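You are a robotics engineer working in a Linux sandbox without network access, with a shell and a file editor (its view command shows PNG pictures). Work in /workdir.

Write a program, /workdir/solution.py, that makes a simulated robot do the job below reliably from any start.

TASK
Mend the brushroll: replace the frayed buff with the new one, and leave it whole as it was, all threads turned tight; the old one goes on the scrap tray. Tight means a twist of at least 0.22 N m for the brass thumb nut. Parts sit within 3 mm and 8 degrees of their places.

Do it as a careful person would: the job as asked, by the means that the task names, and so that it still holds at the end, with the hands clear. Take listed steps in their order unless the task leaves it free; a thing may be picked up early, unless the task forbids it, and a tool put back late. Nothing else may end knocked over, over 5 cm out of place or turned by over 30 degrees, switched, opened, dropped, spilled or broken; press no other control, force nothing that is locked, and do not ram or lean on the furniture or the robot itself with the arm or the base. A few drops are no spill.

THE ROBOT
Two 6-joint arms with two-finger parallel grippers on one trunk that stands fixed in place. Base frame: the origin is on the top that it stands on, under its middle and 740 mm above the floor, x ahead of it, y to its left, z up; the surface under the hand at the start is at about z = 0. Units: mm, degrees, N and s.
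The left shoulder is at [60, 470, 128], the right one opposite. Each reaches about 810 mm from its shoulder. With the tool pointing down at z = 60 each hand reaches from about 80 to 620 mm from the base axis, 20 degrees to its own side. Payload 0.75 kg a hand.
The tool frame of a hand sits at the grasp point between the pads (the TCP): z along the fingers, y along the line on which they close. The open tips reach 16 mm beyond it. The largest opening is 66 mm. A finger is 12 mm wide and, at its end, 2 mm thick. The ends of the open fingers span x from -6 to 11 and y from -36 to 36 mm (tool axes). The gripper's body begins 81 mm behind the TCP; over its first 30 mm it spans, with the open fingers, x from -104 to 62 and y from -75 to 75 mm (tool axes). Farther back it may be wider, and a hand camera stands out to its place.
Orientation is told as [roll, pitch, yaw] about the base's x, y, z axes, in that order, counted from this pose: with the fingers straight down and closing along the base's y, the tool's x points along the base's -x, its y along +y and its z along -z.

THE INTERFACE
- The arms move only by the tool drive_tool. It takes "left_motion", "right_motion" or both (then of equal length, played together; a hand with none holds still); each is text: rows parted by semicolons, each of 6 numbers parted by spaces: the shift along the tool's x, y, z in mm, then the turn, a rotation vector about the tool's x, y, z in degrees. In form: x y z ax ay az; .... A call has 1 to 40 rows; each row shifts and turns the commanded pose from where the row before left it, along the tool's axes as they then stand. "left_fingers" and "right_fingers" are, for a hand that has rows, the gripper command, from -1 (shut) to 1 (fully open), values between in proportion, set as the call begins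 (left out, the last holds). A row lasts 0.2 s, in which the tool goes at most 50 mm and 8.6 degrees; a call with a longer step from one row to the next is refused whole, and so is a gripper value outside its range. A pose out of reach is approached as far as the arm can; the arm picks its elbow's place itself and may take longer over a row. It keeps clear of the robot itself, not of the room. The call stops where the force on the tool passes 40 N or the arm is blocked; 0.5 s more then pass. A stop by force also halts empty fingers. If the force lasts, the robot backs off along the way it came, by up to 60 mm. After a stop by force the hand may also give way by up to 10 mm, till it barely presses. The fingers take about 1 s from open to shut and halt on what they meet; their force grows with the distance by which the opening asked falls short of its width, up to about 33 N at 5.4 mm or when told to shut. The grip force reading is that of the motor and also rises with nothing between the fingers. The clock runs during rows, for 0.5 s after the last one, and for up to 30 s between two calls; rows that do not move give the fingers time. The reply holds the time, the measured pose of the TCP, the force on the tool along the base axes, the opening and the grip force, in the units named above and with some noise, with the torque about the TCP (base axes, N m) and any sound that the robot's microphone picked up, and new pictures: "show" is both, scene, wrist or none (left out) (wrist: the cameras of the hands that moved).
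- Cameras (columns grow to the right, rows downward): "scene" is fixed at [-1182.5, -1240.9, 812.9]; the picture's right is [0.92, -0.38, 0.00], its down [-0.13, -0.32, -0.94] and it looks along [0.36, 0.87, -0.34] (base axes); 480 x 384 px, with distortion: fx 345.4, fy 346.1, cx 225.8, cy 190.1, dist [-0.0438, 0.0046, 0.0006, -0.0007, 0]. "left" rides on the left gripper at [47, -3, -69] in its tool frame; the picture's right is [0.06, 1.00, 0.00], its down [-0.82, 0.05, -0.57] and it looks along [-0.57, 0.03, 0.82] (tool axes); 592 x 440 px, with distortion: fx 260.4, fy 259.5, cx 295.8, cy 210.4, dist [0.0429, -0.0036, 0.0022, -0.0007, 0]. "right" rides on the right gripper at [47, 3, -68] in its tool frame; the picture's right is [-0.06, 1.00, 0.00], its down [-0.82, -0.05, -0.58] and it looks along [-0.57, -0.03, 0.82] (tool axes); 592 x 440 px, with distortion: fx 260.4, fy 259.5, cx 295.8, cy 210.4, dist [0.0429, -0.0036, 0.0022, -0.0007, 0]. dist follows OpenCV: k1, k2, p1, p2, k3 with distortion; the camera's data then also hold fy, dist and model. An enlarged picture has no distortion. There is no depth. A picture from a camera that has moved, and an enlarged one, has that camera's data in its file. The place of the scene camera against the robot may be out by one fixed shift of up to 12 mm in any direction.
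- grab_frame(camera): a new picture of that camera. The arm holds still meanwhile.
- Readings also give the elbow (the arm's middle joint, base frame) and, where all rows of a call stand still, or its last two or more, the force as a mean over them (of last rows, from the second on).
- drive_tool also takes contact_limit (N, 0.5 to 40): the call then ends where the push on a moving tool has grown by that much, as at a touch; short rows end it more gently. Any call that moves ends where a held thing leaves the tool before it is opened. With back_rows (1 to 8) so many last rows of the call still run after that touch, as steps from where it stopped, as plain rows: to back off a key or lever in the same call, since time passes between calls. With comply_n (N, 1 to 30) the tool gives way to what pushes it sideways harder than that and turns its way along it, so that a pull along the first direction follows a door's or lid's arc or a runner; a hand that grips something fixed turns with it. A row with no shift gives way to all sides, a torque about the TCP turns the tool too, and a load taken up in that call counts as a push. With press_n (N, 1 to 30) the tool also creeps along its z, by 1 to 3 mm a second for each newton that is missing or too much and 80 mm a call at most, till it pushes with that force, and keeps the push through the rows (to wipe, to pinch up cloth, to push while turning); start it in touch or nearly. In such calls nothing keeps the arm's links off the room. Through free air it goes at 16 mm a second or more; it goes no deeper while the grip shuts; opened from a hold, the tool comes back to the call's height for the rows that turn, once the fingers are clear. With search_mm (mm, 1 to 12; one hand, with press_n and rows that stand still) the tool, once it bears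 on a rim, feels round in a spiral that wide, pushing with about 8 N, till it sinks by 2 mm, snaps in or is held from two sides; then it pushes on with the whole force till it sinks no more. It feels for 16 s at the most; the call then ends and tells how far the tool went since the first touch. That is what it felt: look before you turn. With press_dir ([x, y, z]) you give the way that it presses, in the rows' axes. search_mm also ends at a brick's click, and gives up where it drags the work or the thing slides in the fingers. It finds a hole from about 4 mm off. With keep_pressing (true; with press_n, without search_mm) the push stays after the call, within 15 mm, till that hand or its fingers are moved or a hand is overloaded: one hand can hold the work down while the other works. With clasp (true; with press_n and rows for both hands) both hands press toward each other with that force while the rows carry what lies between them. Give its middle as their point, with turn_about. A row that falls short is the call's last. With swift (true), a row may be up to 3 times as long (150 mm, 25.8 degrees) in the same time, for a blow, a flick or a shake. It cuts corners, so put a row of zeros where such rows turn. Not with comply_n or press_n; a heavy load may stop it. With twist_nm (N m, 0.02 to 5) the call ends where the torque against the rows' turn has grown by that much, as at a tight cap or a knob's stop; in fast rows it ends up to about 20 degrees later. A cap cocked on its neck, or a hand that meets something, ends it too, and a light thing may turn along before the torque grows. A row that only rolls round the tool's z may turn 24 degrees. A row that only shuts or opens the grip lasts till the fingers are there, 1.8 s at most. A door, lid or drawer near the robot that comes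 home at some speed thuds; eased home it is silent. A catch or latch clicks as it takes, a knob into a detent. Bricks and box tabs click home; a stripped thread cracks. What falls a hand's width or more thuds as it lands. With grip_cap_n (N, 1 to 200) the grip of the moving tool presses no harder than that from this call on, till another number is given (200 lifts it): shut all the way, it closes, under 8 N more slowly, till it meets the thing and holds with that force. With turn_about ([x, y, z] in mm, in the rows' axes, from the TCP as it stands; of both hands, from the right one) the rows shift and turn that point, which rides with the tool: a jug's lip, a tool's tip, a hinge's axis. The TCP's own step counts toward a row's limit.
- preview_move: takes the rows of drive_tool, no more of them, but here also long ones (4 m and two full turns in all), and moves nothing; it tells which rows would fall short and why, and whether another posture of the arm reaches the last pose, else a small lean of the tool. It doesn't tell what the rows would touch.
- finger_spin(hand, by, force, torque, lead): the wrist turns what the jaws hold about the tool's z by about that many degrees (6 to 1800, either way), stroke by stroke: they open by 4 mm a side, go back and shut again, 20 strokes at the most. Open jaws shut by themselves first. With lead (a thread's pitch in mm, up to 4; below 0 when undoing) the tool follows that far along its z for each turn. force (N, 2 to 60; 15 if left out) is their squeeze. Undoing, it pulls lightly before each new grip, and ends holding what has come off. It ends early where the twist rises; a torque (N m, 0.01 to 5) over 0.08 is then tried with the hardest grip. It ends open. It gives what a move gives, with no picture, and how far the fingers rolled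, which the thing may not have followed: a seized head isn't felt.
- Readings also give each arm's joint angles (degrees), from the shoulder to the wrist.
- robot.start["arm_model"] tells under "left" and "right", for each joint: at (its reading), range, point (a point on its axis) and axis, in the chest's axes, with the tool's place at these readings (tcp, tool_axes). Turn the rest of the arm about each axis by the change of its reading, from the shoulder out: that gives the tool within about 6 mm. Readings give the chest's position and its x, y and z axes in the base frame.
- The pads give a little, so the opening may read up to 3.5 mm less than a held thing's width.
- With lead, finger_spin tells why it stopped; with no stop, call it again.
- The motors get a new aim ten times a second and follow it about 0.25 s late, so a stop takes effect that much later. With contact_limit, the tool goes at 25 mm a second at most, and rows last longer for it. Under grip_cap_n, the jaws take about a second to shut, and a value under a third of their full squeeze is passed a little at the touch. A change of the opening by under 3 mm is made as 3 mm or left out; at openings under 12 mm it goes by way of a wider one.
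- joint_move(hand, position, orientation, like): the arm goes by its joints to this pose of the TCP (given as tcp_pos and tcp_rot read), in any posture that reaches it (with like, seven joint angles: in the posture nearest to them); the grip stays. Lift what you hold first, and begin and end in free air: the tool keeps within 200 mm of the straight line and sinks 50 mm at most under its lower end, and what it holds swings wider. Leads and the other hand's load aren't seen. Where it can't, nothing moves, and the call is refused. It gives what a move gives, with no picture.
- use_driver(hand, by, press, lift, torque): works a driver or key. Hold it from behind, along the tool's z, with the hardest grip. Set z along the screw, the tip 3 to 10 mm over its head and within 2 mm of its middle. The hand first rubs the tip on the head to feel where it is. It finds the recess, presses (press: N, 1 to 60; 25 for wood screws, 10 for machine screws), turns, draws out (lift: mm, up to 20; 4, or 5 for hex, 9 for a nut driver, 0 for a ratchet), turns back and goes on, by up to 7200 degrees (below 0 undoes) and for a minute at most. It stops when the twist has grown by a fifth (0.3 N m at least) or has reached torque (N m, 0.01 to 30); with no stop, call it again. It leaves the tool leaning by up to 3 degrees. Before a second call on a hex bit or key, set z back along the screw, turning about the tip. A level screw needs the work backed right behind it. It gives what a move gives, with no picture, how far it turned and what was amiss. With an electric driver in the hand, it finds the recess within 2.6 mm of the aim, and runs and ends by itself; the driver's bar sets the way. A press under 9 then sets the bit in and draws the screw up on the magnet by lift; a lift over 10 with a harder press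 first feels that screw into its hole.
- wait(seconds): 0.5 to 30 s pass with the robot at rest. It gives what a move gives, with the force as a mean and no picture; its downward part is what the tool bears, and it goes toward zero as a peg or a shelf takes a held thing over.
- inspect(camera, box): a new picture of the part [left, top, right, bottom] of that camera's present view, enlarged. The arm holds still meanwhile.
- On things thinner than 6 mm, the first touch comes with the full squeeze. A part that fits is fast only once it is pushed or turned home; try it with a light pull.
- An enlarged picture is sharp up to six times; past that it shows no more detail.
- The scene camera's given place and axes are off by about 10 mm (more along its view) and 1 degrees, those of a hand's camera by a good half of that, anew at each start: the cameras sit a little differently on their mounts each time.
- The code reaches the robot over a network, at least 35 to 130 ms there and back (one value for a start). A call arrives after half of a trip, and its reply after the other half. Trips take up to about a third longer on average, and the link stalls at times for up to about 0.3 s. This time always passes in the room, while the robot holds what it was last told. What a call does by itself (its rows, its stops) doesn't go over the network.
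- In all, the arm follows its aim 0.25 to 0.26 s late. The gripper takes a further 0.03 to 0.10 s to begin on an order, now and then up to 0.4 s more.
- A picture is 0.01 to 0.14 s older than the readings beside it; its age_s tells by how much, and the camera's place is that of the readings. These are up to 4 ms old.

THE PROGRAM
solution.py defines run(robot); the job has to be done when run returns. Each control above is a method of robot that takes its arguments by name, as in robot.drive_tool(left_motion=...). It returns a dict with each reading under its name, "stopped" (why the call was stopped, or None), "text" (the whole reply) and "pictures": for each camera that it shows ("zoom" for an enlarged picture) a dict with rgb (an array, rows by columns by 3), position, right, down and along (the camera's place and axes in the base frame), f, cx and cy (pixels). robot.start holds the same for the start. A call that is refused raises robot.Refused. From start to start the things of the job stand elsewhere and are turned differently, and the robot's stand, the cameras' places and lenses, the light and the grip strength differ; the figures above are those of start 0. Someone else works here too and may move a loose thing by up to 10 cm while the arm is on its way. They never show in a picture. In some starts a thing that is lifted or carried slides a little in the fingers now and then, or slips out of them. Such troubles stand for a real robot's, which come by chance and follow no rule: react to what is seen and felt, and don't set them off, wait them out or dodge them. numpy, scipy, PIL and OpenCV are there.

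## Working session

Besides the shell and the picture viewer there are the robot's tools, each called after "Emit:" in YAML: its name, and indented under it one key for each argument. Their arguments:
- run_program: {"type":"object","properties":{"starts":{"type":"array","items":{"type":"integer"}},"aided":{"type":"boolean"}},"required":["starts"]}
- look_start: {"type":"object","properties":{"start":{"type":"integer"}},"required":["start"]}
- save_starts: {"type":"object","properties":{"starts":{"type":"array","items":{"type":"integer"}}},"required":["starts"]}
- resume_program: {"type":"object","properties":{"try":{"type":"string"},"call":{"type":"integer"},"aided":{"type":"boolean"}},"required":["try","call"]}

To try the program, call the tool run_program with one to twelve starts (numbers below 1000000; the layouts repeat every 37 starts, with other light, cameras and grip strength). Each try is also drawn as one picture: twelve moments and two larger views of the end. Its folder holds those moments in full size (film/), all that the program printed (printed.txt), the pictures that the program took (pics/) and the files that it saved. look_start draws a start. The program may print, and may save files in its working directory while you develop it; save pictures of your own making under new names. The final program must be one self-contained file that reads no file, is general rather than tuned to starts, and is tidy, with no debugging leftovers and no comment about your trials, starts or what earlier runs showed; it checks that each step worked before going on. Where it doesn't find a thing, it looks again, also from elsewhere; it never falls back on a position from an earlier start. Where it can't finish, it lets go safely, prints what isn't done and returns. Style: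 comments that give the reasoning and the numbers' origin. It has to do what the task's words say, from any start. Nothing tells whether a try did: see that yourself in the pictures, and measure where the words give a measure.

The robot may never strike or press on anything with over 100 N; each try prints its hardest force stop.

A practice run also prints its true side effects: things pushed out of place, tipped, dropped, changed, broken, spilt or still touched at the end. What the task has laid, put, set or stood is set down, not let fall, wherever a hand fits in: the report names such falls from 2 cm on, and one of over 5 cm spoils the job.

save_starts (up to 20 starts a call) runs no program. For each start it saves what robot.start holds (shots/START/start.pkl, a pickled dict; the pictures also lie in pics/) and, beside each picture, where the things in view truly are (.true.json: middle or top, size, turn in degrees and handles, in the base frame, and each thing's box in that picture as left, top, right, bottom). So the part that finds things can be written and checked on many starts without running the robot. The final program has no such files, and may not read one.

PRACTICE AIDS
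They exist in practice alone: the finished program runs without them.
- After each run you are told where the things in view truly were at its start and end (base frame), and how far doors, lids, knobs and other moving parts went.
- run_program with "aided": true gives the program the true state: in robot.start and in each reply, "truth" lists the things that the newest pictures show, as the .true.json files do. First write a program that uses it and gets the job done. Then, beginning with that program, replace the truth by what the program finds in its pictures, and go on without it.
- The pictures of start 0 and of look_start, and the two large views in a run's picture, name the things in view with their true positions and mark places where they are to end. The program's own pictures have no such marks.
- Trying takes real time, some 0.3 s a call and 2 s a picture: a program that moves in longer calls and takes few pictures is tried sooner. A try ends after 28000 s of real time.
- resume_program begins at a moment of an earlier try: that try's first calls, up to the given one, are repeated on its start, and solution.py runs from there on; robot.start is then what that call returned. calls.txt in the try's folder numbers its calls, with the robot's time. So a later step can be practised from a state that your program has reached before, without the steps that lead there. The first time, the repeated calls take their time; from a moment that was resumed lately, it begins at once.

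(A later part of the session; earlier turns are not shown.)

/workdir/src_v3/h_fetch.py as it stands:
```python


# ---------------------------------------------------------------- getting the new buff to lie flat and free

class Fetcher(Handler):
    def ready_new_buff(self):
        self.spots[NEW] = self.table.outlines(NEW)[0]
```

```bash
cd /workdir && cat src/e_table.py src/f_look.py
```

```text
# ---------------------------------------------------------------- what lies where on the table

CELL = 2.0
FOOT_RADIUS, FOOT_HEIGHT = 72.0, 20.0    # the stand's red foot
TRAY_SIZE, TRAY_FLOOR = 100.0, 2.0


def share_in(mask, kernel):
    return cv2.filter2D(mask.astype(np.float32), -1, (kernel / kernel.sum()).astype(np.float32), borderType=cv2.BORDER_CONSTANT)


def band(inner, outer, yaw=None):
    """Kernel of the cells between two circles or, with a yaw, two squares (half sizes in mm)."""
    steps = np.arange(-45, 46) * CELL
    z = np.add.outer(steps, 1j * steps)
    if yaw is not None:
        z = z * np.exp(-1j * np.radians(yaw))
    size = abs(z) if yaw is None else np.maximum(abs(z.real), abs(z.imag))
    return (size >= inner) & (size <= outer)


class Table:
    """The median of many views, laid on the level of the parts' tops.

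    Colours are taken relative to the wood's in each view, which cancels the light and the camera's cast."""

    def __init__(self, views, level=18.0):
        x, y = np.meshgrid(np.arange(-100, 540, CELL), np.arange(-700, 900, CELL), indexing="ij")
        self.points = np.stack([x, y, np.full_like(x, level)], -1)
        layers = np.full((len(views), *x.shape, 3), np.inf, np.float32)
        for layer, view in zip(layers, views):
            top, seen = view.sample(self.points, cv2.GaussianBlur(view.rgb, (0, 0), 0.8))
            seen &= view.past_fingers(self.points) & (np.linalg.norm(self.points - view.p, axis=-1) < 1.9 * view.p[2])
            wood = bare_wood(top, seen)
            if wood.sum() > 500:
                layer[seen] = np.log((top[seen] + 6.0) / (np.median(top[wood], 0) + 6.0))
        count = np.isfinite(layers[..., 0]).sum(0)
        middle = np.take_along_axis(np.sort(layers, 0), (np.maximum(count - 1, 0) // 2)[None, ..., None], 0)[0]
        # The trunk and the two arms' feet stand on the table too.
        self.seen = (count > 0) & (np.hypot(x, y) > 75) & (np.hypot(x - 50, abs(y) - 470) > 125)
        self.colour = colour = np.where(self.seen[..., None], middle, 0)
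        self.light = colour.mean(-1)
        redder, yellower = colour[..., 0] - colour[..., 1], colour[..., 1] - colour[..., 2]
        red, grey = (redder - yellower > 0.45) & (redder > 0.1), (redder < -0.1) & (yellower < -0.12)
        # The leaflets stand in a row at the far side: a white band wider than anything else, and all behind it.
        wide = cv2.morphologyEx(share_in(grey, np.ones((3, 91))), cv2.MORPH_DILATE, np.ones((7, 99))) > 0.85
        self.paper = np.maximum.accumulate(wide & (x > 360), 0) | (x > 520)
        self.red, self.grey = red & ~self.paper, grey & ~self.paper
        self.white = self.grey & (self.light > 0.2)
        self.wood = self.seen & (abs(redder) < 0.14) & (abs(yellower) < 0.18) & (abs(self.light + 0.2) < 0.65)

    def distance_to(self, p):
        return np.linalg.norm((self.points - p)[..., :2], axis=-1)

    def far_edge(self, y):
        """The x at which the leaflets begin."""
        return np.interp(y, self.points[0, :, 1], self.points[self.paper.argmax(0), 0, 0])

    def peaks(self, score, least, most=1):
        """The places of the best scores, at least 50 mm apart."""
        found = []
        while len(found) < most and score.max() > least:
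            found.append(self.points.reshape(-1, 3)[score.argmax()])
            score = np.where(self.distance_to(found[-1]) < 50, -np.inf, score)
        return found

    def best(self, score, least):
        return next((at(p, 0) for p in self.peaks(score, least)), None)

    def stand(self):
        """The middle of the red foot, or None."""
        return self.best(share_in(self.red, band(36, FOOT_RADIUS)) - share_in(self.red, band(FOOT_RADIUS + 2, FOOT_RADIUS + 14)), 0.45)

    def tray(self):
        """The middle of a grey square that has no wood in it but wood round it, or None."""
        metal = np.where(self.seen & ~self.paper, 0.7 * self.grey + 0.3 * (~self.wood & ~self.red), 0.4)
        half = TRAY_SIZE / 2
        return self.best(np.max([share_in(metal, band(half - 16, half, yaw)) - share_in(metal, band(half + 3, half + 13, yaw))
                                 for yaw in range(0, 90, 10)], 0), 0.55)

    def outlines(self, part):
        """Places that show the part's rims, clearest first. Of the two buffs only the new one is white."""
        score = correlate(edge_field(6 * self.colour, self.seen & ~self.paper, 0.4), circle_kernel(part.rims, CELL))
        if part.seams:
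            score *= (share_in(self.white, band(8, 24)) > 0.5) == (part is NEW)
        self.score = score  #D
        return self.peaks(score, 0.3, 8)

    def blobs(self, part, before):
        """Small patches that may be the part, whichever way it lies: white ones for the new buff, else such as are new."""
        if part is NEW:
            strength = self.white * (2 * (self.colour[..., 2] - self.colour[..., 0])) ** 2    # pale boards are less blue
        else:
            strength = (before.wood | before.red) & self.seen & ~(self.wood | self.red | self.paper)
        score = share_in(strength, band(0, 15)) - share_in(strength, band(36, 46))
        return self.peaks(score * (share_in(self.paper, band(0, 14)) < 0.01), 0.25, 10)

    def buff_at_foot(self, axis):
        """The middle of the disc that best covers what grey or white sticks out from the stand's foot, or None."""
        distance = self.distance_to(axis)
        votes = (1.0 * self.grey - self.wood) * (distance > FOOT_RADIUS + 2)
        return self.best((share_in(votes, band(0, 27)) - 2 * share_in(votes > 0, band(32, 40))) * (distance < 110), 0.04)


# ---------------------------------------------------------------- looking

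# Where the left hand looks from at first (x, y, z, yaw, lean), the right one mirrored: the views
# cover the table, and differ enough in height and turn for the calibration to tell the errors apart.
SURVEY = [(300, 250, 270, 0, 0), (270, 130, 250, 0, 0), (150, 150, 260, 0, 0), (150, 250, 200, -40, -10),
          (230, 200, 190, -85, 5), (220, 130, 195, -30, 15), (200, 180, 220, 40, -12), (210, 60, 260, -110, 0)]
# The same for the table's two ends, where a part may have rolled.
FAR_ENDS = [(260, 380, 260, 0, 0), (260, 520, 260, 10, 0), (230, 680, 260, 50, 0), (120, 760, 260, 80, 0),
            (330, 760, 260, 45, 5), (330, 640, 260, 20, 5), (260, 560, 260, -60, 0)]
ORNAMENTS = 290.0                    # beyond this y the table holds ornaments, up to 112 mm high
# Points on the gripper in its own frame: its body's front, the corner of its camera, and its open fingertips.
BODY = np.array([(x, y, -81) for x in np.linspace(-104, 62, 7) for y in np.linspace(-75, 75, 7)] + [(64, 0, -57)])
FINGERTIPS = np.array([(0, -35, 16), (0, 35, 16)])


class Lookout:
    """Keeps track of where things are, with the hands' cameras."""

    def __init__(self, robot):
        self.arms = [Arm(robot, "left"), Arm(robot, "right")]
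        self.working = self.table = self.first_table = self.axis = self.tray = None
        self.spots = {}                  # the middle of the top of each part that is off the spindle

    def park(self, arm):
        home = np.array([230, arm.side * 380, 280.0])
        if np.linalg.norm(arm.pose(arm.aim)[0] - home) > 5:
            arm.travel(home, down(0))

    def engage(self, arm):
        """One hand works at a time; the other keeps out of its way."""
        self.park(self.arms[arm.side > 0])
        self.working = arm
        return arm

    def on_spindle(self, p):
        return flat(p - self.axis) < 20

    def headroom(self, arm, p):
        """How much higher (mm) the arm reaches over a place than the work there needs."""
        return arm.ceiling(p) - (175 if self.on_spindle(p) else 70)

    def arm_for(self, place, then=None):
        """The arm that best reaches both places or, if none does, the first. In a near tie the working arm goes on."""
        def margin(arm):
            here, there = self.headroom(arm, place), self.headroom(arm, place if then is None else then)
            both = min(here, there)
            return (both + 15 * (arm is self.working) if both > 0 else 0), here
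        return max(self.arms, key=margin)

    def survey(self, stations):
        views = []
        for arm in self.arms:
            self.engage(arm)
            for x, y, z, yaw, lean in stations:
                arm.travel(np.array([x, arm.side * y, z]), down(arm.side * yaw, lean))
                views.append(arm.look())
        return views

    def get_bearings(self):
        """Calibrate the arms, map the table, and find the stand and the tray; from more places if need be."""
        views = []
        for shift in (0, 40, -40):
            views += self.survey(np.add(SURVEY, [0, abs(shift), 0, shift, 0]))
            miss, shared = calibrate(self.arms, views, (30, 45, 8, 3))
            log('calib', miss, shared, *[a.errors for a in self.arms]); resave(views)  #D
            self.table = Table(views)
            stand, tray = self.table.stand(), self.table.tray()
            log('stand', stand, 'tray', tray)  #D
            if miss < 0.6 and shared > 60 and stand is not None and tray is not None:
                self.axis, self.tray, self.first_table = stand, tray, self.first_table or self.table
                return views
        raise Trouble("the stand and the scrap tray were not both found")

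    def crowding(self, p, R):
        """How far (mm) the gripper in this pose would come inside a safe distance from other things."""
        def nearness(points, centre, radius, height):
            gaps = np.maximum(np.linalg.norm((points - centre)[:, :2], axis=1) - radius, points[:, 2] - height)
            return max(20 - gaps.min(), 0)

        body, tips = p + BODY @ R.T, p + FINGERTIPS @ R.T
        low = [(self.axis, FOOT_RADIUS, FOOT_HEIGHT), (self.tray, 68, 24)] + [(spot, 27, 19) for spot in self.spots.values()]
        tall = [(self.axis, 27, NUT.top), (np.zeros(3), 40, np.inf)]       # the brushroll and the robot's trunk
        return (max((body[:, 0] - self.table.far_edge(body[:, 1])).max() - 8, 0)
                + max(np.minimum(body[:, 1] - ORNAMENTS, 125 - body[:, 2]).max(), 0) / 2
                + sum(nearness(body, *thing) for thing in low + tall)
                + 3 * max(nearness(tips, *thing) for thing in low if flat(p - thing[0]) > 25))

    def best_yaw(self, arm, p, yaws=None, lean=0.0):
        """Of these yaws the least twisted one that leaves the gripper room."""
        yaws = arm.facing(p) + np.arange(-150, 151, 10) if yaws is None else yaws
        return min(yaws, key=lambda yaw: self.awkwardness(arm, p, down(yaw, lean)))

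    def awkwardness(self, arm, p, R):
        """The wrist's twist in degrees, with heavy penalties for crowding and for a wrist that is out of range."""
        wrist, twist = p - HAND * R[:, 2] - arm.shoulder, abs(arm.twist(p, R))
        strain = max(np.linalg.norm(wrist) - STRETCH + 25, 170 - flat(wrist), 0) + max(twist - 165, 0)
        return twist + 8 * self.crowding(p, R) + 200 * strain

    def hover(self, arm, point, ahead=8.0):
        """Bring the camera over a point, with the TCP this far past it and the fingers above everything."""
        p, yaws = at(point, max(point[2] + 45, 165)), arm.facing(point) + np.arange(-150, 151, 10)
        yaw = self.best_yaw(arm, p, [yaw for yaw in yaws if arm.ceiling(p + ahead * heading(yaw)) >= p[2]] or [arm.facing(p)])
        arm.travel(arm.in_reach(p + ahead * heading(yaw)), down(yaw))

    def look_round(self, arm, p):
        """Three views from above a place, a third of a turn apart, so that nothing stays hidden by the fingers."""
        eye = arm.in_reach(np.array([np.clip(p[0], 130, 360), p[1], 240.0]))
        views = []
        for turn in (-120, 0, 120):
            arm.travel(eye, down(arm.facing(eye) + turn))
            views.append(arm.look())
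        return views

    def sight(self, arm, part, centre):
        """Close looks from above at a part whose top should be about here: its face, or None."""
        threaded = self.on_spindle(centre)
        # On the spindle it may have stuck anywhere up to the tip. From above, the part under it then has
        # the same outline at another height; but yellow and grey parts take turns in the stack.
        heights = np.arange(part.top, TIP.top + part.height + 4, 9) if threaded else [centre[2]]
        least = 0.82 if part is NUT and not threaded else 0.7     # upside down, the nut still shows two thirds of its outlines
        for ahead in (8, -20):           # from a second angle in case of glare
            self.hover(arm, centre, ahead)
            view = arm.zoom(centre, 25 + part.width / 2)
            for z in heights:
                face = find_face(view, part, at(centre, z), reach=25)
                lf('sight', view, part, face)  #D
                if face.share > least and (not threaded or is_yellow(view, face) == (part in (NUT, RING))):
                    return face
        return None

    def sight_aslant(self, arm, part, centre):
        """Slanting looks from all round at a part that may lie any way up: its face, or None."""
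        views = []
        for turn in range(-150, 151, 60):
            eye = at(centre, 200) - 100 * heading(arm.facing(centre) + turn)      # the gripper's body is then above the leaflets
            eye = arm.in_reach(np.array([np.clip(eye[0], 130, 400), eye[1], eye[2]]))
            if flat(centre - eye) > 30:
                with suppress(Mishap):
                    arm.travel(eye, down(bearing(centre - eye)))
                    views.append(arm.zoom(at(centre, 25), 35 + part.width / 2))
        if len(views) < 2:
            return None
        face = find_tumbled(views, part, centre)
        lf('aslant', views[0], part, face)  #D
        return face if face.share > 0.52 else None

    def places(self, part):
        """Where a part may be, likeliest first. A wider look is only taken when the places before it have failed."""
        last = self.spots.get(part, at(self.axis, part.top))
        yield last
        tried, views = [spot for other, spot in self.spots.items() if other is not part], []
        for look in (lambda: self.look_round(self.engage(self.arm_for(last)), last), self.get_bearings, lambda: self.survey(FAR_ENDS)):
            views += look()
            lying, tumbled = Table(views, part.height).outlines(part), Table(views, 0.65 * part.width).blobs(part, self.first_table)
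            log('outlines', *lying, 'blobs', *tumbled)  #D
            for found, most in ((lying, 2), (tumbled, 4)):
                fresh = [at(p, part.height) for p in found if min(flat(p - other) for other in tried + [self.axis]) > 28][:most]
                tried += fresh
                yield from fresh
            yield at(self.axis, part.top)

    def search(self, part, then=None):
        """Look for a part, with the arm that can take it on to a further place: that arm and the part's face, or None."""
        for place in self.places(part):
            with suppress(Mishap):
                arm = self.engage(self.arm_for(place, then))
                face = self.sight(arm, part, place) or (None if self.on_spindle(place) else self.sight_aslant(arm, part, place))
                if face:
                    self.spots[part] = face.centre
                    if self.on_spindle(face.centre):
                        del self.spots[part]
                    return arm, face
        return None

    def locate(self, part, then=None):
        found = self.search(part, then) or self.search(part, then)
        if not found:
            raise Trouble(f"the {part.name} is nowhere to be seen")
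        return found

    def find_tip(self, arm):
        """Fix the spindle's axis from its tip. Returns the bearing of a side of its square shank."""
        tip = at(self.axis, TIP.top)
        self.hover(arm, tip, 42)         # the camera then looks straight down on it, past what the hand holds
        view = arm.zoom(tip, 22)
        face = find_face(view, TIP, tip, reach=18, depth=0.1, tilt=0.1)
        lf('tip', view, TIP, face)  #D
        if face.share < 0.7:
            raise Astray("the spindle is not where it was")
        self.axis = at(face.centre, 0)
        return bearing(face.side)

    def free_spot(self, arms, room=58):
        """Bare wood that these arms reach, with about this much room round it, near the stand and far from the table's edge."""
        table = self.table
        taken = ~cv2.morphologyEx(table.wood.astype(np.uint8), cv2.MORPH_CLOSE, disc(5)).astype(bool)
        for p, radius in [(self.axis, FOOT_RADIUS), (self.tray, 70)] + [(spot, 27) for spot in self.spots.values()]:
            taken |= table.distance_to(p) < radius
        free = cv2.distanceTransform((~taken).astype(np.uint8), cv2.DIST_L2, 5) * CELL
        away, (x, y) = table.distance_to(self.axis), np.moveaxis(table.points, -1, 0)[:2]
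        cost = away + 3 * np.maximum(165 - away, 0) + 8 * np.maximum(room - free, 0) + 2 * np.maximum(abs(x - 235) - 85, 0)
        cost += 3 * np.maximum(170 - np.hypot(x, y), 0)
        for arm in arms:
            cost += np.where(arm.ceiling(table.points) > 85, np.maximum(200 - arm.ceiling(table.points), 0), np.inf)
        cost[(free < 40) | (away < 115) | (y > ORNAMENTS - 50)] = np.inf
        spots = table.peaks(-cost, -np.inf)
        if not spots:
            raise Trouble("there is no free place on the table")
        return at(spots[0], 0)
```

```bash
cd /workdir && cat src/g_handle.py src/h_fetch.py
```

```text
# ---------------------------------------------------------------- handling the parts

BUFF_GRIP = 51.0                     # opening that holds a buff (53 mm) without squashing its hole out of square
STROKE = 300.0                       # degrees of the wrist's range that are used to turn the nut
TIGHT = 0.22                         # N m, from the task


class Handler(Lookout):
    """Grips, carries and places the round parts, always from above and across their rims."""

    held = None                          # the held part's top face, in the tool's frame

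    def shut_on(self, arm, part, force):
        arm.shut(force, BUFF_GRIP if part.seams else 0)
        if abs(arm.width - part.width) > 4:
            self.let_go(arm)
            raise Mishap(f"the {part.name} is not between the fingers")

    def grip(self, arm, part, face):
        bite = min(part.height - 3, 13)  # the tips stay 3 mm or more above whatever the part lies on
        p = face.centre + (16 - bite) * UP
        R = down(self.best_yaw(arm, p))
        arm.travel(p + (bite + 16) * UP, R)
        arm.settle(p + (bite + 4) * UP, R, 1.3)
        if not self.on_spindle(p):
            # Someone may have moved it while the hand was on its way.
            view = arm.zoom(face.centre, 8 + part.width / 2)
            again = find_face(view, part, face.centre, face.normal, reach=3)
            lf('again', view, part, again)  #D
            if again.share < 0.5:
                raise Mishap(f"the {part.name} has been moved")
        if arm.glide(p, R, 6) > 4:
            raise Mishap(f"the fingers met something beside the {part.name}")
        self.take_hold(arm, part, face)

    def take_hold(self, arm, part, face):
        self.shut_on(arm, part, part.grip)
        st(arm, 'gripped ' + part.name)  #D
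        p, R = arm.pose()
        self.held, arm.load = face.moved(-R.T @ p, R.T), part.width / 2

    def in_hand(self, arm, part):
        """Measure how the part sits in the fingers now; it may have slid."""
        p, R = arm.pose()
        if abs(arm.width - part.width) > 6:
            raise Mishap(f"the {part.name} is not in the hand")
        guess = self.held.moved(p, R)
        view = arm.zoom(guess.centre, 8 + part.width / 2)
        if part.seams:
            # A buff is squashed to the jaws' width; stretching space across the jaws makes it round again.
            squash = R @ np.diag([1, 1 - max(55.3 - arm.width, 0) / 95, 1]) @ R.T
            view.p, view.R = p + np.linalg.solve(squash, view.p - p), squash @ view.R
        face = find_face(view, part, guess.centre, guess.normal, 10, 6, 8)
        self.held = face.moved(-R.T @ p, R.T)
        self.held.score = face.score; self.held.yellow = face.yellow; lf('hand', view, part, self.held)  #D
        if face.share < 0.5 or tilt_of(-self.held.normal) > 20 or self.held.centre[2] > 13:
            raise Mishap(f"the {part.name} sits badly in the hand")

    def placing(self, part, bottom, yaw):
        """The tool's pose that has the held part level, with its underside's middle at a point."""
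        R = down(yaw) @ swing(self.held.normal, -UP)
        return bottom + part.height * UP - R @ self.held.centre, R

    def lift(self, arm, part):
        """Draw the held part off the spindle or the table, gently enough to leave the stand where it is."""
        p, R = arm.pose()
        threaded = self.on_spindle(p)
        by = (TIP.top + 6 if threaded else 20) + part.height - (p + R @ self.held.centre)[2]
        if by > 3 and arm.glide(p + by * UP, R, 5 if threaded else 10, 6 if part is NUT else 12) > 5:
            self.let_go(arm)
            raise Mishap(f"the {part.name} does not come off")

    def let_go(self, arm):
        arm.open(60)                     # no wider, so that the fingers stay off the tray's walls
        p, R = arm.pose()
        if p[2] + 25 < arm.ceiling(p):
            arm.glide(p + 25 * UP, R, 13, 12)
        arm.open()

    def set_down(self, arm, part, spot):
        yaw = self.best_yaw(arm, spot + 20 * UP)
        arm.travel(*self.placing(part, spot + 35 * UP, yaw))
        self.in_hand(arm, part)
        short = arm.glide(*self.placing(part, spot - 2 * UP, yaw), 10, 5)
        st(arm, 'set down %s short %.1f' % (part.name, short))  #D
        if short > 9:
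            self.table.wood[self.table.distance_to(spot) < 30] = False
            raise Astray(f"something is in the way under the {part.name}")
        self.spots[part] = spot + part.height * UP
        self.let_go(arm)

    def unload(self, arm, part):
        """Empty the hand without seeing how the part sits in it, if it is there at all."""
        arm.load = 0.0
        arm.shut(10)
        if arm.width > 20:               # wider than the spindle
            spot = self.free_spot([arm])
            R = down(self.best_yaw(arm, spot + 20 * UP))
            arm.travel(at(spot, 65), R)
            arm.glide(at(spot, 18), R, 5, 6)
            self.spots[part] = at(spot, part.height)
        st(arm, 'unloaded')  #D
        self.let_go(arm)

    def put_on(self, arm, part):
        """Slide the held part down the spindle, its square hole turned to fit the shank."""
        square = self.find_tip(arm)
        self.in_hand(arm, part)
        tip = at(self.axis, TIP.top)
        yaw = self.best_yaw(arm, tip, square - bearing(self.placing(part, tip, 0)[1] @ self.held.side) + np.arange(0, 360, 90))
        arm.go(*self.placing(part, tip + 18 * UP, yaw))
        arm.settle(*self.placing(part, tip + 4 * UP, yaw), 0.9)
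        for _ in range(3):
            short = arm.glide(*self.placing(part, at(tip, part.seat), yaw))
            st(arm, 'put on %s short %.1f' % (part.name, short))  #D
            if short < 4:
                self.spots.pop(part, None)
                return self.let_go(arm)
            for turn in (6, -12, 6):     # it has caught on the shank's corners: wriggle it
                arm.roll(turn, 3)
        raise Mishap(f"the {part.name} does not go down the spindle")

    def wind_up(self, arm, to):
        """Roll the wrist to this angle of its range."""
        arm.roll(to - arm.side * arm.aim[5], 23)

    def unscrew(self, arm, face):
        """Turn the nut up its stud till it only rests there, 7 mm above its seat; the pitch is 1 mm."""
        self.grip(arm, NUT, face)
        arm.shut(HARDEST)
        self.wind_up(arm, STROKE / 2)
        for _ in range(int(np.clip(np.ceil((NUT.top + 9 - face.centre[2]) * 360 / STROKE), 2, 8))):
            arm.open(46)
            self.wind_up(arm, -STROKE / 2)
            self.shut_on(arm, NUT, NUT.grip)
            arm.roll(STROKE)
            st(arm, 'stroke')  #D
        self.let_go(arm)

    def screw_on(self, arm):
        """Set the nut on its stud and run it down till it bears on the flange."""
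        self.find_tip(arm)
        self.in_hand(arm, NUT)
        tip = at(self.axis, TIP.top)
        yaw = self.best_yaw(arm, tip)
        arm.go(*self.placing(NUT, tip + 18 * UP, yaw))
        arm.settle(*self.placing(NUT, tip + 2 * UP, yaw), 0.5)
        short = arm.glide(*self.placing(NUT, at(tip, NUT.seat + 5), yaw), 3, 5)
        st(arm, 'nut on, short %.1f' % short)  #D
        if short > 6:
            raise Mishap("the thumb nut does not go on the stud")
        self.spots.pop(NUT, None)
        self.wind_up(arm, -STROKE / 2)
        arm.relax()
        arm.open(46)
        arm.glide(at(self.axis, NUT.top + 5), arm.pose()[1])
        drag = []
        for _ in range(12):
            self.wind_up(arm, STROKE / 2)
            self.shut_on(arm, NUT, 20)
            if arm.roll(-STROKE, 10, twist_nm=0.15):
                break
            st(arm, 'run down')  #D
            drag.append(arm.torque[2])
            arm.open(46)
        self.tighten(arm, np.median(drag) if drag else 0.1)

    def tighten(self, arm, drag):
        """Short turns with the hardest grip, till the twist beyond the wrist's own drag has three times been ample."""
        twists = []
        while len(twists) < 14 and sum(twist > 1.5 * TIGHT for twist in twists) < 3:
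            if arm.side * arm.aim[5] < -STROKE / 2:
                arm.open(46)
                self.wind_up(arm, 0)
            self.shut_on(arm, NUT, HARDEST)
            arm.roll(-6, 6)
            twists.append(arm.torque[2] - drag)
            st(arm, 'burst')  #D
            arm.open(40)
        log('twists', np.array(twists), drag)  #D
        self.let_go(arm)
        if max(twists) < 1.15 * TIGHT:
            raise Mishap("the thumb nut does not get tight")


# ---------------------------------------------------------------- getting a part to lie flat and free

LEANS = (-40, -20, 0, 20, 40)        # leaning farther, the gripper's body would touch the table
CLEAR_OF_FOOT = 96.0                 # distance from the spindle at which a buff lies beside the foot, less the map's error
PINCH_FROM = 68.0                    # distance from which the fingers get at a buff's widest part past the foot


class Fetcher(Handler):
    """Rights parts that have tumbled, and frees a buff that is caught under the stand."""

    def lay_flat(self, part, then=None):
        """Like locate, but a part that is askew or on the stand's foot is first laid flat on the table."""
        for _ in range(5):
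            arm, face = self.locate(part, then)
            if self.on_spindle(face.centre) or (tilt_of(face.normal) < 12 and flat(face.centre - self.axis) > CLEAR_OF_FOOT - 4):
                return arm, face
            self.turn_up(arm, part, face)
        raise Mishap(f"the {part.name} will not lie flat")

    def righting_grips(self, arm, part, face):
        """Ways to take a tilted part across its level diameter: cost, pose, lean at the release, and the tilt left then."""
        tilt, middle = tilt_of(face.normal), face.centre - face.normal * part.height / 2
        for yaw in bearing(face.normal) + np.arange(0, 360, 180 if 12 < tilt < 168 else 15):
            slant = np.degrees(np.arctan2(-face.normal @ heading(yaw), face.normal[2]))      # in the sense of the hand's lean
            for lean in LEANS if middle[1] < ORNAMENTS else [0]:
                R = down(yaw, lean)
                p = middle - 10 * R[:, 2]                     # the tips go 6 mm past its middle, but stay off the table
                p[2] = max(p[2], middle[2] - part.rise(tilt) + 20)
                for release in range(LEANS[0], LEANS[-1] + 1, 5):
                    left = wrap(slant + release - lean)
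                    yield self.awkwardness(arm, p, R) + 2 * abs(lean) + 4 * abs(left) + 30 * max(abs(left) - 55, 0), p, R, release, left

    def turn_up(self, arm, part, face):
        """Carry a part to a free place and turn it toward upright by leaning the hand; from upside down that takes two goes."""
        _, p, R, release, left = min(self.righting_grips(arm, part, face), key=lambda grip: grip[0])
        log('turn up', _, p, to_rpy(R), release, left)  #D
        arm.travel(p - 50 * R[:, 2], R)
        arm.settle(p - 30 * R[:, 2], R, 1.5)
        if arm.glide(p, R, 6) > 5:
            self.let_go(arm)
            raise Mishap(f"the fingers met something beside the {part.name}")
        self.take_hold(arm, part, face)
        arm.glide(p + 40 * UP, R, 10, 12)
        del self.spots[part]
        spot = self.free_spot([arm], 85)
        self.spots[part] = at(spot, part.height)
        yaw = self.best_yaw(arm, at(spot, 25), lean=release)
        R, middle = down(yaw, release), self.held.centre - self.held.normal * part.height / 2

        def tcp(tilt):
            """Where the TCP is when the part, at this tilt, rests with its edge on the spot."""
            inward = np.sign(left) * heading(tilt) @ [part.width / 2, -part.height / 2, 0]
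            p = at(spot, part.rise(tilt)) + inward * heading(yaw) - R @ middle
            return at(p, max(p[2], 20))

        arm.travel(tcp(abs(left)) + 30 * UP, R)
        arm.glide(tcp(abs(left)), R, 6, 5)
        if abs(left) < 70:               # it pivots between the pads, down on its face
            arm.glide(tcp(0), R, 4, 6)
        st(arm, 'turned')  #D
        p, R = arm.pose()
        self.spots[part] = at(p + R @ middle, part.height)
        self.let_go(arm)

    def caught_buff(self):
        """Find the stand afresh. Returns the middle of a buff that shows at its foot, or None."""
        table = Table(self.look_round(self.engage(self.arm_for(self.axis)), self.axis))
        if table.stand() is None:
            table = Table(self.get_bearings())
        self.axis = table.stand()
        middle = table.buff_at_foot(self.axis)
        log('at foot', self.axis, middle, middle is not None and flat(middle - self.axis), time.strftime('%T'))  #D
        return middle

    def bear_down(self, seconds, way):
        """Hold the stand by its nut and press on it, which slowly squeezes out a buff from under its foot."""
        arm, guess = self.working, at(self.axis, NUT.top + 10)
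        self.hover(arm, guess + 25 * UP, -10)
        view = arm.zoom(guess, 70)
        # Riding on the buff, the stand leans by up to 20 degrees, which puts the nut 45 mm off its place.
        nut = max((find_face(view, NUT, guess + 130 * at(normal, 0), normal, 20, 12, 6)
                   for normal in [UP] + [rot(14 * heading(turn)) @ UP for turn in range(0, 360, 45)]), key=lambda face: face.share)
        lf('stand', view, NUT, nut)  #D
        if nut.share < 0.55:
            raise Mishap("the top of the stand is not seen")
        axis = unit(nut.centre - at(self.axis, nut.centre[2] - NUT.top + FOOT_HEIGHT))
        way = bearing(axis) if tilt_of(axis) > 5 else way
        p = nut.centre - 7 * axis + 11 * UP
        R = down(self.best_yaw(arm, p, [way, way + 180]))     # the jaws close across the way that it leans
        arm.travel(p + 28 * UP, R)
        arm.glide(p, R, 7)
        self.shut_on(arm, NUT, NUT.grip)
        if (nut.centre - NUT.top * axis)[2] - FOOT_RADIUS * flat(axis) > 9:
            # It balances on the buff; only with its rim on the table does the foot act as a wedge.
            p += 40 * heading(way) - 4 * UP
            arm.go(p, R, 2)
        arm.glide(p - 25 * UP, R, 5, 12)
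        st(arm, 'pressing')  #D
        for _ in range(int(np.ceil(seconds / 20))):
            arm.read(arm.robot.wait(seconds=20))
            st(arm, 'waited')  #D
        arm.relax()
        self.let_go(arm)

    def draw_out(self, middle):
        """Pinch the part of a buff that sticks out, leaning away from the brushroll, and pull it from under the foot."""
        out = unit(middle - self.axis)
        arm = self.engage(self.arm_for(middle + 100 * out))
        tips = at(self.axis + max(flat(middle - self.axis), 76) * out, 7)
        R = min(down(bearing(-out), 30), down(bearing(out), -30), key=lambda R: self.awkwardness(arm, tips - 16 * R[:, 2], R))
        p = tips - R @ [2.5, 0, 16]
        arm.travel(p + 15 * out + 40 * UP, R)
        arm.settle(p + 8 * out + 20 * UP, R, 1.5)
        if arm.glide(p, R, 6) < 5:
            arm.shut(20)
            st(arm, 'pinched')  #D
            if arm.width > 35:
                arm.go(p + 8 * UP + 45 * out, R, 0.7)
                arm.read(arm.robot.wait(seconds=8))
                st(arm, 'pulled')  #D
                arm.relax()
                arm.glide(at(arm.pose()[0], p[2]), R, 4, 5)
        arm.open()
        arm.go(arm.pose()[0] + 10 * out + 40 * UP, R, 10)

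    def free_new_buff(self, middle):
        """Work the buff out from under the stand, where it shows with its middle here or, with None, not at all."""
        for round_ in range(24):
            distance = 0 if middle is None else flat(middle - self.axis)
            with suppress(Mishap):
                if distance >= PINCH_FROM:
                    self.draw_out(middle)
                else:                    # it creeps by about a millimetre in 8 s
                    self.bear_down(min(8 * (PINCH_FROM + 3 - distance), 100), 135 * round_)
            before, middle = middle, self.caught_buff()
            if (middle is None and distance >= PINCH_FROM) or (middle is not None and flat(middle - self.axis) > CLEAR_OF_FOOT):
                self.spots[NEW] = at(before if middle is None else middle, NEW.height)
                self.get_bearings()
                return
        raise Trouble("the new buff is neither on the table nor to be got from under the stand")

    def ready_new_buff(self):
        """Before anything is taken apart, make sure that the new buff can be had."""
        self.spots[NEW] = at((self.table.outlines(NEW) + self.table.blobs(NEW, None) + [self.tray])[0], NEW.height)
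        middle = self.caught_buff()
        if (middle is not None and flat(middle - self.axis) < CLEAR_OF_FOOT) or not self.search(NEW):
            self.free_new_buff(middle)
```

```bash
cd /workdir && cat src/j_job.py dbg.py build.py e23.py e21.py off.py t9.py lg mh show.py
```

```text
# ---------------------------------------------------------------- the job

READY, ASIDE, TRAY, SPINDLE = "ready", "aside", "on the scrap tray", "on the spindle"
STEPS = [(NEW, READY), (NUT, ASIDE), (FLANGE, ASIDE), (RING, ASIDE), (OLD, TRAY),
         (NEW, SPINDLE), (RING, SPINDLE), (FLANGE, SPINDLE), (NUT, SPINDLE)]


class Job(Fetcher):
    """Moves part after part, and starts a move over from what it sees whenever something goes amiss."""

    def target(self, goal):
        return self.tray if goal == TRAY else self.axis

    def holder(self, part):
        """The arm that still has a good hold of the part, if any."""
        for arm in self.arms:
            if arm.load:
                try:
                    self.in_hand(arm, part)
                    return arm
                except Mishap:
                    self.unload(arm, part)
        return None

    def pick_up(self, part, goal):
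        arm, face = self.lay_flat(part, self.target(goal))
        if part is NUT and self.on_spindle(face.centre):
            self.unscrew(arm, face)
            arm, face = self.locate(part)
        self.grip(arm, part, face)
        return arm

    def deliver(self, arm, part, goal):
        """Take the held part to its goal, or toward it. Returns whether it is seen to be there."""
        if goal == ASIDE or self.headroom(arm, self.target(goal)) < 0:
            self.set_down(arm, part, self.free_spot([arm] if goal == ASIDE else self.arms))
            return goal == ASIDE
        if goal == TRAY:
            self.set_down(arm, part, at(self.tray, TRAY_FLOOR))
            face = self.locate(part)[1]
            tray = Table(self.look_round(self.engage(arm), self.tray)).tray()
            log('tray now', tray)  #D
            if tray is None or flat(face.centre - tray) > TRAY_SIZE / 2 - 20:
                raise Astray(f"the {part.name} has missed the tray")
            return True
        if part is NUT:
            self.screw_on(arm)
        else:
            self.put_on(arm, part)
        face = self.locate(part)[1]
        return self.on_spindle(face.centre) and face.centre[2] < part.top + 3 and tilt_of(face.normal) < 6

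    def move(self, part, goal):
        for _ in range(12):
            try:
                if goal == READY:
                    self.empty_hands(part)
                    self.lay_flat(part)
                    return
                arm = self.holder(part) or self.pick_up(part, goal)
                self.lift(arm, part)
                if self.deliver(arm, part, goal):
                    return
            except Mishap as mishap:
                log('MISHAP', mishap)  #D
                print(f"{mishap}.")  #D
                if isinstance(mishap, Astray):
                    self.empty_hands(part)
                    self.get_bearings()
        raise Trouble(f"the {part.name} could not be put {goal}")

    def empty_hands(self, part):
        for arm in self.arms:
            if arm.load:
                self.unload(arm, part)

    def withdraw(self, part):
        """Leave nothing in the fingers and the hands clear, as far as that still can be done."""
        with suppress(Trouble):
            self.empty_hands(part)
        for arm in self.arms:
            with suppress(Trouble):
                arm.open()
                self.park(arm)

    def work(self):
        steps = list(STEPS)
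        try:
            self.get_bearings()
            self.ready_new_buff()
            while steps:
                self.move(*steps[0])
                steps.pop(0)
                if len(steps) == 4 and EXTRA: self.survey(SURVEY)  #D
        except Trouble as trouble:
            log('TROUBLE', trouble)  #D
            print(f"Stopped: {trouble}. Not done: " + ", ".join(f"{part.name} {goal}" for part, goal in steps) + ".")
        else:
            log('DONE')  #D
            print("The brushroll has its new buff, the nut is tight, and the frayed buff is on the scrap tray.")
        self.withdraw(steps[0][0] if steps else None)


def run(robot):
    robot = Spy(robot)  #D
    Job(robot).work()

import pickle, time, builtins, os
np.set_printoptions(precision=2, suppress=True, linewidth=190)
LOG=open('log.txt','w'); COUNT=[0,0]; REPLAY=None; EXTRA=False
def log(*a): builtins.print(*a,file=LOG,flush=True)
def v1(v): return '['+' '.join('%.1f'%x for x in v)+']'
def st(a,tag=''):
    p,R=a.pose(); log(tag,'c%d t=%.0f'%(COUNT[1],a.reply['clock']),a.name[0],v1(p),v1(to_rpy(R)),'F',v1(a.force),'Tz',a.torque[2],'w',a.width,a.squeeze,'lag',v1(a.aim-a.q),a.reply['stopped'] or '',a.reply.get('sound') or '')
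def seen_by(v):
    COUNT[0]+=1; name='v%03d'%COUNT[0]; v.tag=name
    pickle.dump(dict(rgb=v.rgb,f=v.f,centre=v.centre,dist=v.dist,p=v.p,R=v.R,tool=v.tool(),width=v.width,load=v.load),open(name+'.pkl','wb'))
    return v
def resave(views):
    for v in views: pickle.dump(dict(rgb=v.rgb,f=v.f,centre=v.centre,dist=v.dist,p=v.p,R=v.R,tool=v.tool(),width=v.width,load=v.load),open(v.tag+'.pkl','wb'))
def lf(tag,v,part,f): log('  SEE',tag,v.tag,part.name,v1(f.centre),'n',f.normal,'share %.2f score %.2f y%d side %.1f'%(f.share,getattr(f,'score',0),getattr(f,'yellow',0),wrap(bearing(f.side),90)))
KEY=('brushroll stand','buff','frayed buff','tan bristle ring','clamping flange','brass thumb nut','scrap tray')
class Spy:
    "counts calls, logs sounds and (when aided) every change of the true state"
    def __init__(s,r):
        s.r=r; s.Refused=r.Refused; s.last={}; s.old=open('/workdir/runs/%s/replies.pkl'%REPLAY[0],'rb') if REPLAY else None
        s.start=pickle.load(s.old) if REPLAY else r.start; s.out=open('replies.pkl','wb'); s.note(s.start)
    def note(s,rep):
        pickle.dump(rep,s.out); s.out.flush()
        for t in rep.get('truth') or []:
            if t['name'] in KEY:
                k=(t['centre'],t['yaw'],t['tilt'])
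                if s.last.get(t['name'])!=k: s.last[t['name']]=k; log('      TRUE',t['name'],*k)
        for l in rep.get('text','').splitlines():
            if any(w in l.lower() for w in ('sound','heard','short','left the','microphone')): log('      TEXT c%d'%COUNT[1],l[:300])
    def __getattr__(s,n):
        def f(**k):
            COUNT[1]+=1; rep=pickle.load(s.old) if REPLAY and COUNT[1]<=REPLAY[1] else getattr(s.r,n)(**k); s.note(rep); return rep
        return f
def guarded(f):
    def g(robot):
        try: f(robot)
        except Exception as e:
            import traceback; log(traceback.format_exc()); builtins.print('CRASH',repr(e))
    return g
def fresh(robot,old):
    "a new Job in the middle of an earlier try"
    now=robot.start; robot=Spy(robot); robot.start=pickle.load(open('/workdir/runs/%s/replies.pkl'%old,'rb')); j=Job(robot)
    for a in j.arms: a.read(now); a.aim=a.q.copy()
    return robot,j
import sys,glob,re
# build.py [final | extra.py]
src=''.join(open(f).read() for f in sorted(glob.glob('/workdir/src/*.py')))
if sys.argv[1:]==['final']:
    src=''.join(l for l in src.splitlines(True) if not l.rstrip().endswith('#D'))
else:
    src+=open("/workdir/dbg.py").read()+''.join(open(f).read() for f in sys.argv[1:])+"\nrun=guarded(run)\n"
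compile(src,'solution.py','exec'); open('/workdir/solution.py','w').write(src); print(len(src.splitlines()),'lines')
STEPS[1:]=[]
def run(robot):
    robot,j=fresh(robot,'033_start8'); j.get_bearings(); j.ready_new_buff(); j.locate(NUT)
"offline helpers: exec the source, load pickled views"
import glob,pickle,os,re,sys,time
exec(''.join(open(f).read() for f in sorted(glob.glob('/workdir/src/*.py'))))
np.set_printoptions(precision=2,suppress=True,linewidth=190)
def log(*a): pass
def lf(*a): pass
def V(d,n):
    k=pickle.load(open(f'/workdir/runs/{d}/v{int(n):03d}.pkl','rb')); v=View.__new__(View); t=k.pop('tool'); v.__dict__.update(k); v.tool=lambda:t; return v
PARTS={p.name:p for p in (NUT,FLANGE,RING,OLD,NEW,TIP)}
def sights(d):
    for l in open(f'/workdir/runs/{d}/log.txt'):
        m=re.match(r'\s*SEE (\S+) v(\d+) (.*?) \[(.*?)\].*share ([\d.]+)',l)
        if m: yield m[1],int(m[2]),PARTS[m[3]],np.array(m[4].split(),float),float(m[5])
exec(open('off.py').read())
from scipy.optimize import minimize
def circles(part):
    h=part.height/2
    top=[(r,h,1) for r in part.rims+part.seams]
    return top+([(16.6,5-h,-1),(10,-h,-1),(4.25,-h,-1)] if part is NUT else [(r,-h,-1) for r in part.rims+part.seams])
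SP=np.c_[np.cos(np.radians(np.arange(0,360,10))),np.sin(np.radians(np.arange(0,360,10)))]
def contour(part,centre,normal,eye):
    spokes=SP@plane_axes(normal); sight=unit(eye-centre); points=[];ways=[]
    for r,level,side in circles(part):
        shown=spokes[(side*normal@sight>0.2)|((r>part.width/2-1)&(spokes@sight>0.2))]
        points.append(centre+level*normal+r*shown); ways.append(shown)
    return np.concatenate(points),np.cross(normal,np.concatenate(ways))
def find_tumbled(views,part,near):
    fields=[]
    for view in views:
        px=view.f[0]/np.linalg.norm(near-view.p)
        e=edge_field(cv2.GaussianBlur(np.sqrt(view.rgb.astype(np.float32)+4),(0,0),0.8),np.ones(view.rgb.shape[:2],bool))
        e=np.dstack([e.real,e.imag]).astype(np.float32)
        fields.append({mm:cv2.GaussianBlur(e,(0,0),mm*px) for mm in (1.5,0.6,0.2)})
    def agreement(centres,normal,blur):
        total=count=0; middle=centres.mean(0)
        for view,field in zip(views,fields):
            points,tangents=contour(part,middle,normal,view.p)
            if len(points):
                uv=view.project(points); way=-np.exp(2j*np.angle((view.project(points+tangents)-uv)@[1j,1]))
                edges=cv2.remap(field[blur],(uv+(view.project(centres)-view.project(middle))[:,None]).astype(np.float32),None,cv2.INTER_LINEAR)
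                total+=edges[...,0]@way.real+edges[...,1]@way.imag; count+=len(points)
        return total/max(count,1)
    steps=np.arange(-24,25,3.0); grid=np.stack(np.meshgrid(steps,steps,np.arange(0,21,4.0)),-1).reshape(-1,3)
    guesses=[]
    t0=time.time()
    for tilt in range(0,181 if part is NUT else 91,10):
        s,c=np.sin(np.radians(tilt)),np.cos(np.radians(tilt))
        centres=grid+at(near,(part.width*s+part.height*abs(c))/2)
        for turn in np.linspace(0,360,int(36*s)+1,endpoint=False):
            normal=s*heading(turn)+c*UP; sc=agreement(centres,normal,1.5); guesses.append((sc.max(),centres[sc.argmax()],normal))
    t1=time.time()
    def refined(guess,blur):
        _,centre,normal=guess
        pose=lambda x:(centre+x[:3],rot(2*x[3:]@plane_axes(normal))@normal)
        def cost(x):
            c,n=pose(x); return -agreement(c[None],n,blur)[0]
        fit=minimize(cost,np.zeros(5),method='Nelder-Mead',options=dict(initial_simplex=3*blur*np.eye(6,5,-1),xatol=0.1,fatol=1e-3))
        return (-fit.fun,*pose(fit.x))
    for keep,blur in ((20,0.6),(3,0.2)):
        guesses=[refined(g,blur) for g in sorted(guesses,key=lambda g:-g[0])[:keep]]
        print([round(g[0],2) for g in guesses])
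    print('time',t1-t0,time.time()-t1)
    return max(guesses,key=lambda g:g[0])
if __name__=='__main__':
  ims=[]
  for s,P in ((12,[170,280,35]),(14,[340,358,35]),(29,[362,752,35])):
    d='037_start%d'%s; vs=[V(d,n) for n in (32,34,36)]
    g=find_tumbled(vs,NEW,np.array(P,float)); print(s,g)
    row=[]
    for v in vs:
        im=v.rgb.copy()
        for u in v.project(contour(NEW,g[1],g[2],v.p)[0]): cv2.circle(im,tuple(u.round().astype(int).tolist()),1,(255,0,0),-1)
        row.append(cv2.resize(im,(592,440)))
    ims.append(np.hstack(row))
    print('  other parts',[round(find_tumbled(vs,q,np.array(P,float))[0],2) for q in (FLANGE,)], 'elsewhere',find_tumbled(vs,NEW,np.array(P,float)+[30,-45,0])[0])
  cv2.imwrite('m1.png',np.vstack(ims)[...,::-1])
#!/bin/bash
# lg rundir [regex-to-drop]
grep -v "${2:-TRUE\|glide\|stroke}" /workdir/runs/$1/log.txt | sed 's/ lag \[[^]]*\]//; s/\(settled [0-9]* \[[^]]*\]\).*/\1/; s/  */ /g' | cut -c1-150
#!/bin/bash
# mh rundir pattern before after
./lg $1 "${5:-glide\|stroke\|TEXT.*stopped}" | grep -m${6:-1} -B$3 -A$4 "$2" | sed 's/\.0\b//g; s/,//g'
import sys,pickle,cv2,numpy as np
# show.py out rundir cols scale n...
out,d,cols,sc=sys.argv[1],sys.argv[2],int(sys.argv[3]),float(sys.argv[4]); ims=[]
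for n in sys.argv[5:]:
    dd=d
    if ':' in n: dd,n=n.split(':'); dd=d+dd
    i=pickle.load(open(f'{dd}/v{int(n):03d}.pkl','rb'))['rgb'][:,:,::-1]; i=cv2.resize(i,None,fx=sc,fy=sc,interpolation=cv2.INTER_AREA)
    cv2.putText(i,dd.split('start')[-1]+':'+n,(3,14),0,.5,(0,255,0),1); ims.append(i)
H=max(i.shape[0] for i in ims);W=max(i.shape[1] for i in ims); M=np.zeros((-(-len(ims)//cols)*H,cols*W,3),np.uint8)
for k,i in enumerate(ims): M[k//cols*H:k//cols*H+i.shape[0],k%cols*W:k%cols*W+i.shape[1]]=i
cv2.imwrite(out,M)
```

```bash
cd /workdir && nproc && cp -r src src_v4 && ./lg 038_start12 "TRUE\|glide\|STOPPED\|TEXT" | head -60
```

```text
2
calib 0.1288724973390653 4429 [-0.06 -0.42 0.31 1.72 -3.24 1.5 3.3 -1.98 -8.02 0. -0.33 -0.04] [-1.03 -0.38 0.59 1.26 -0.51 0.02 -2.72 3.7 3.7 0.27 -0
stand [224. 46. 0.] tray [ 224. -228. 0.]
at foot [224. 48. 0.] None False 04:58:55
 SEE sight v020 new buff [375.1 -545.6 12.3] n [0.23 0.12 0.97] share 0.17 score 0.28 y0 side -5.6
 SEE sight v021 new buff [373.5 -543.6 14.5] n [-0.05 -0.03 1. ] share 0.19 score 0.26 y0 side -4.7
 SEE aslant v022 new buff [362.3 -537.2 31.6] n [0.04 0.75 0.66] share 0.24 score 0.00 y0 side 0.0
outlines [ 364. -546. 18.] [ 234. -214. 18.] [ 220. -262. 18.] blobs [ 356. -538. 33.8] [ 460. -326. 33.8] [ 472. -574. 33.8] [ 222. -268. 33.8] [ 456
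 SEE sight v031 new buff [374.8 -545.2 19.2] n [0.26 0.1 0.96] share 0.20 score 0.27 y0 side -5.6
 SEE sight v032 new buff [374.9 -543.5 20.2] n [0.31 0.21 0.93] share 0.21 score 0.26 y0 side -6.1
 SEE aslant v033 new buff [364.6 -548.8 25.8] n [-0.09 -0.64 0.77] share 0.24 score 0.00 y0 side 0.0
 SEE sight v039 new buff [227.2 -192.2 14.4] n [-0.01 -0.01 1. ] share 0.10 score 0.25 y0 side -4.5
 SEE sight v040 new buff [226.7 -195.6 20.8] n [0.03 0. 1. ] share 0.07 score 0.24 y0 side -8.0
 SEE aslant v041 new buff [264.3 -200.7 43.9] n [0.73 0.64 0.21] share 0.26 score 0.00 y0 side 0.0
 SEE sight v047 new buff [454.8 -350.4 18.0] n [0. 0. 1.] share 0.00 score 0.09 y0 side -1.2
 SEE sight v048 new buff [462.0 -348.4 15.0] n [0. 0. 1.] share 0.00 score 0.07 y0 side -3.3
 SEE aslant v049 new buff [473.9 -293.7 24.1] n [ 0.91 -0. 0.42] share 0.39 score 0.00 y0 side 0.0
 SEE sight v055 new buff [496.7 -582.5 17.0] n [0.01 0.02 1. ] share 0.09 score 0.14 y0 side 8.5
 SEE sight v056 new buff [482.9 -583.4 15.0] n [-0.03 0. 1. ] share 0.05 score 0.11 y0 side 8.3
 SEE aslant v057 new buff [496.3 -546.8 16.8] n [ 0.88 -0.04 0.47] share 0.40 score 0.00 y0 side 0.0
 SEE sight v063 new buff [219.4 -263.1 15.3] n [0.04 0. 1. ] share 0.12 score 0.25 y0 side -2.2
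 SEE sight v064 new buff [222.1 -267.7 23.3] n [-0.01 0.04 1. ] share 0.16 score 0.25 y0 side 39.0
 SEE aslant v065 new buff [246.7 -287.3 27.2] n [ 0.64 -0.76 0.08] share 0.29 score 0.00 y0 side 0.0
 SEE sight v071 new buff [463.7 -130.9 19.5] n [-0.19 0.05 0.98] share 0.12 score 0.17 y0 side -4.4
 SEE sight v072 new buff [464.9 -119.5 17.7] n [-0.03 0.01 1. ] share 0.07 score 0.12 y0 side 33.5
 SEE aslant v073 new buff [434.3 -89.3 17.4] n [0.95 0.09 0.31] share 0.60 score 0.00 y0 side 0.0
 SEE sight v079 new buff [417.9 -107.9 15.1] n [-0. -0. 1.] share 0.05 score 0.08 y0 side -0.5
 SEE sight v080 new buff [455.5 -96.3 17.3] n [-0.05 0.01 1. ] share 0.07 score 0.08 y0 side -8.5
 SEE aslant v081 new buff [430.1 -66.8 35.0] n [ 0.91 -0.02 0.41] share 0.44 score 0.00 y0 side 0.0
outlines [ 364. -520. 18.] blobs [ 364. -506. 33.8] [ 202. -208. 33.8] [ 262. -178. 33.8]
 SEE sight v090 new buff [373.2 -543.1 17.4] n [-0.11 -0.07 0.99] share 0.25 score 0.26 y0 side -3.5
 SEE sight v091 new buff [355.7 -541.6 14.3] n [-0. 0.08 1. ] share 0.19 score 0.25 y0 side -5.0
 SEE aslant v092 new buff [364.6 -548.3 24.9] n [-0.11 -0.6 0.79] share 0.24 score 0.00 y0 side 0.0
 SEE sight v098 new buff [221.7 -198.4 17.4] n [-0.07 -0. 1. ] share 0.09 score 0.20 y0 side -0.2
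 SEE sight v099 new buff [221.4 -197.7 14.7] n [-0. -0.02 1. ] share 0.07 score 0.21 y0 side -9.2
 SEE aslant v100 new buff [174.7 -239.2 46.4] n [-0.79 -0.57 0.22] share 0.27 score 0.00 y0 side 0.0
 SEE sight v106 new buff [264.4 -169.0 18.6] n [-0.02 0.01 1. ] share 0.10 score 0.14 y0 side 4.0
 SEE sight v107 new buff [263.4 -168.5 18.7] n [ 0.08 -0.01 1. ] share 0.08 score 0.15 y0 side 2.0
 SEE aslant v108 new buff [260.0 -192.2 46.2] n [0.76 0.63 0.18] share 0.27 score 0.00 y0 side 0.0
 SEE sight v114 new buff [230.7 35.8 76.5] n [-0.01 0.02 1. ] share 0.29 score 0.37 y1 side -26.7
 SEE sight v114 new buff [229.9 37.5 91.4] n [-0.01 0.09 1. ] share 0.25 score 0.37 y1 side 37.9
 SEE sight v114 new buff [224.8 47.7 103.0] n [-0.02 0.01 1. ] share 0.33 score 0.40 y1 side 17.8
 SEE sight v114 new buff [224.5 48.6 115.1] n [-0.02 0.04 1. ] share 0.30 score 0.45 y1 side 37.3
 SEE sight v114 new buff [224.4 48.7 115.5] n [-0.02 0.06 1. ] share 0.33 score 0.43 y1 side 37.3
 SEE sight v114 new buff [225.0 51.4 130.1] n [-0.05 0.13 0.99] share 0.31 score 0.36 y1 side 38.1
 SEE sight v114 new buff [220.2 57.3 135.7] n [ 0.01 -0.02 1. ] share 0.35 score 0.38 y1 side 29.3
 SEE sight v114 new buff [221.9 53.4 152.0] n [-0.02 -0.03 1. ] share 0.39 score 0.36 y1 side -28.8
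 SEE sight v115 new buff [233.5 29.0 80.0] n [-0.01 0.06 1. ] share 0.23 score 0.39 y1 side 18.3
 SEE sight v115 new buff [231.3 33.2 96.0] n [-0.05 0.07 1. ] share 0.22 score 0.36 y1 side -43.6
 SEE sight v115 new buff [230.8 38.9 107.1] n [-0.02 -0.01 1. ] share 0.20 score 0.38 y1 side -44.5
 SEE sight v115 new buff [229.7 40.5 110.9] n [0.02 0. 1. ] share 0.22 score 0.38 y1 side -44.7
 SEE sight v115 new buff [231.0 44.9 115.4] n [-0.05 0.05 1. ] share 0.19 score 0.33 y1 side 37.3
 SEE sight v115 new buff [228.1 48.1 127.5] n [0.04 0.03 1. ] share 0.26 score 0.33 y1 side 28.0
 SEE sight v115 new buff [216.7 57.4 136.4] n [-0.05 -0.03 1. ] share 0.31 score 0.29 y1 side -34.2
 SEE sight v115 new buff [220.6 58.0 150.2] n [0. 0.01 1. ] share 0.44 score 0.31 y1 side -41.7
calib 0.13490796869798724 3784 [-0.04 -0.39 0.31 1.71 -3.26 1.53 3.57 -1.86 -8.3 -0. -0.35 -0.04] [-1.04 -0.36 0.54 1.27 -0.48 0.01 -2.71 3.73 3.64 0.
stand [224. 46. 0.] tray [ 224. -228. 0.]
outlines [ 364. -532. 18.] [288. 496. 18.] [238. 496. 18.] [424. 538. 18.] [478. 374. 18.] [ 196. -228. 18.] blobs [400. 514. 33.8] [ 356. -508. 33.8]
 SEE sight v132 new buff [299.7 497.9 17.5] n [ 0.01 -0. 1. ] share 0.30 score 0.43 y0 side 31.3
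 SEE sight v133 new buff [301.5 498.3 17.1] n [ 0. -0. 1.] share 0.31 score 0.43 y0 side -41.7
 SEE aslant v134 new buff [297.3 495.9 29.8] n [ 0.06 -0.03 1. ] share 0.33 score 0.00 y0 side 0.0
```

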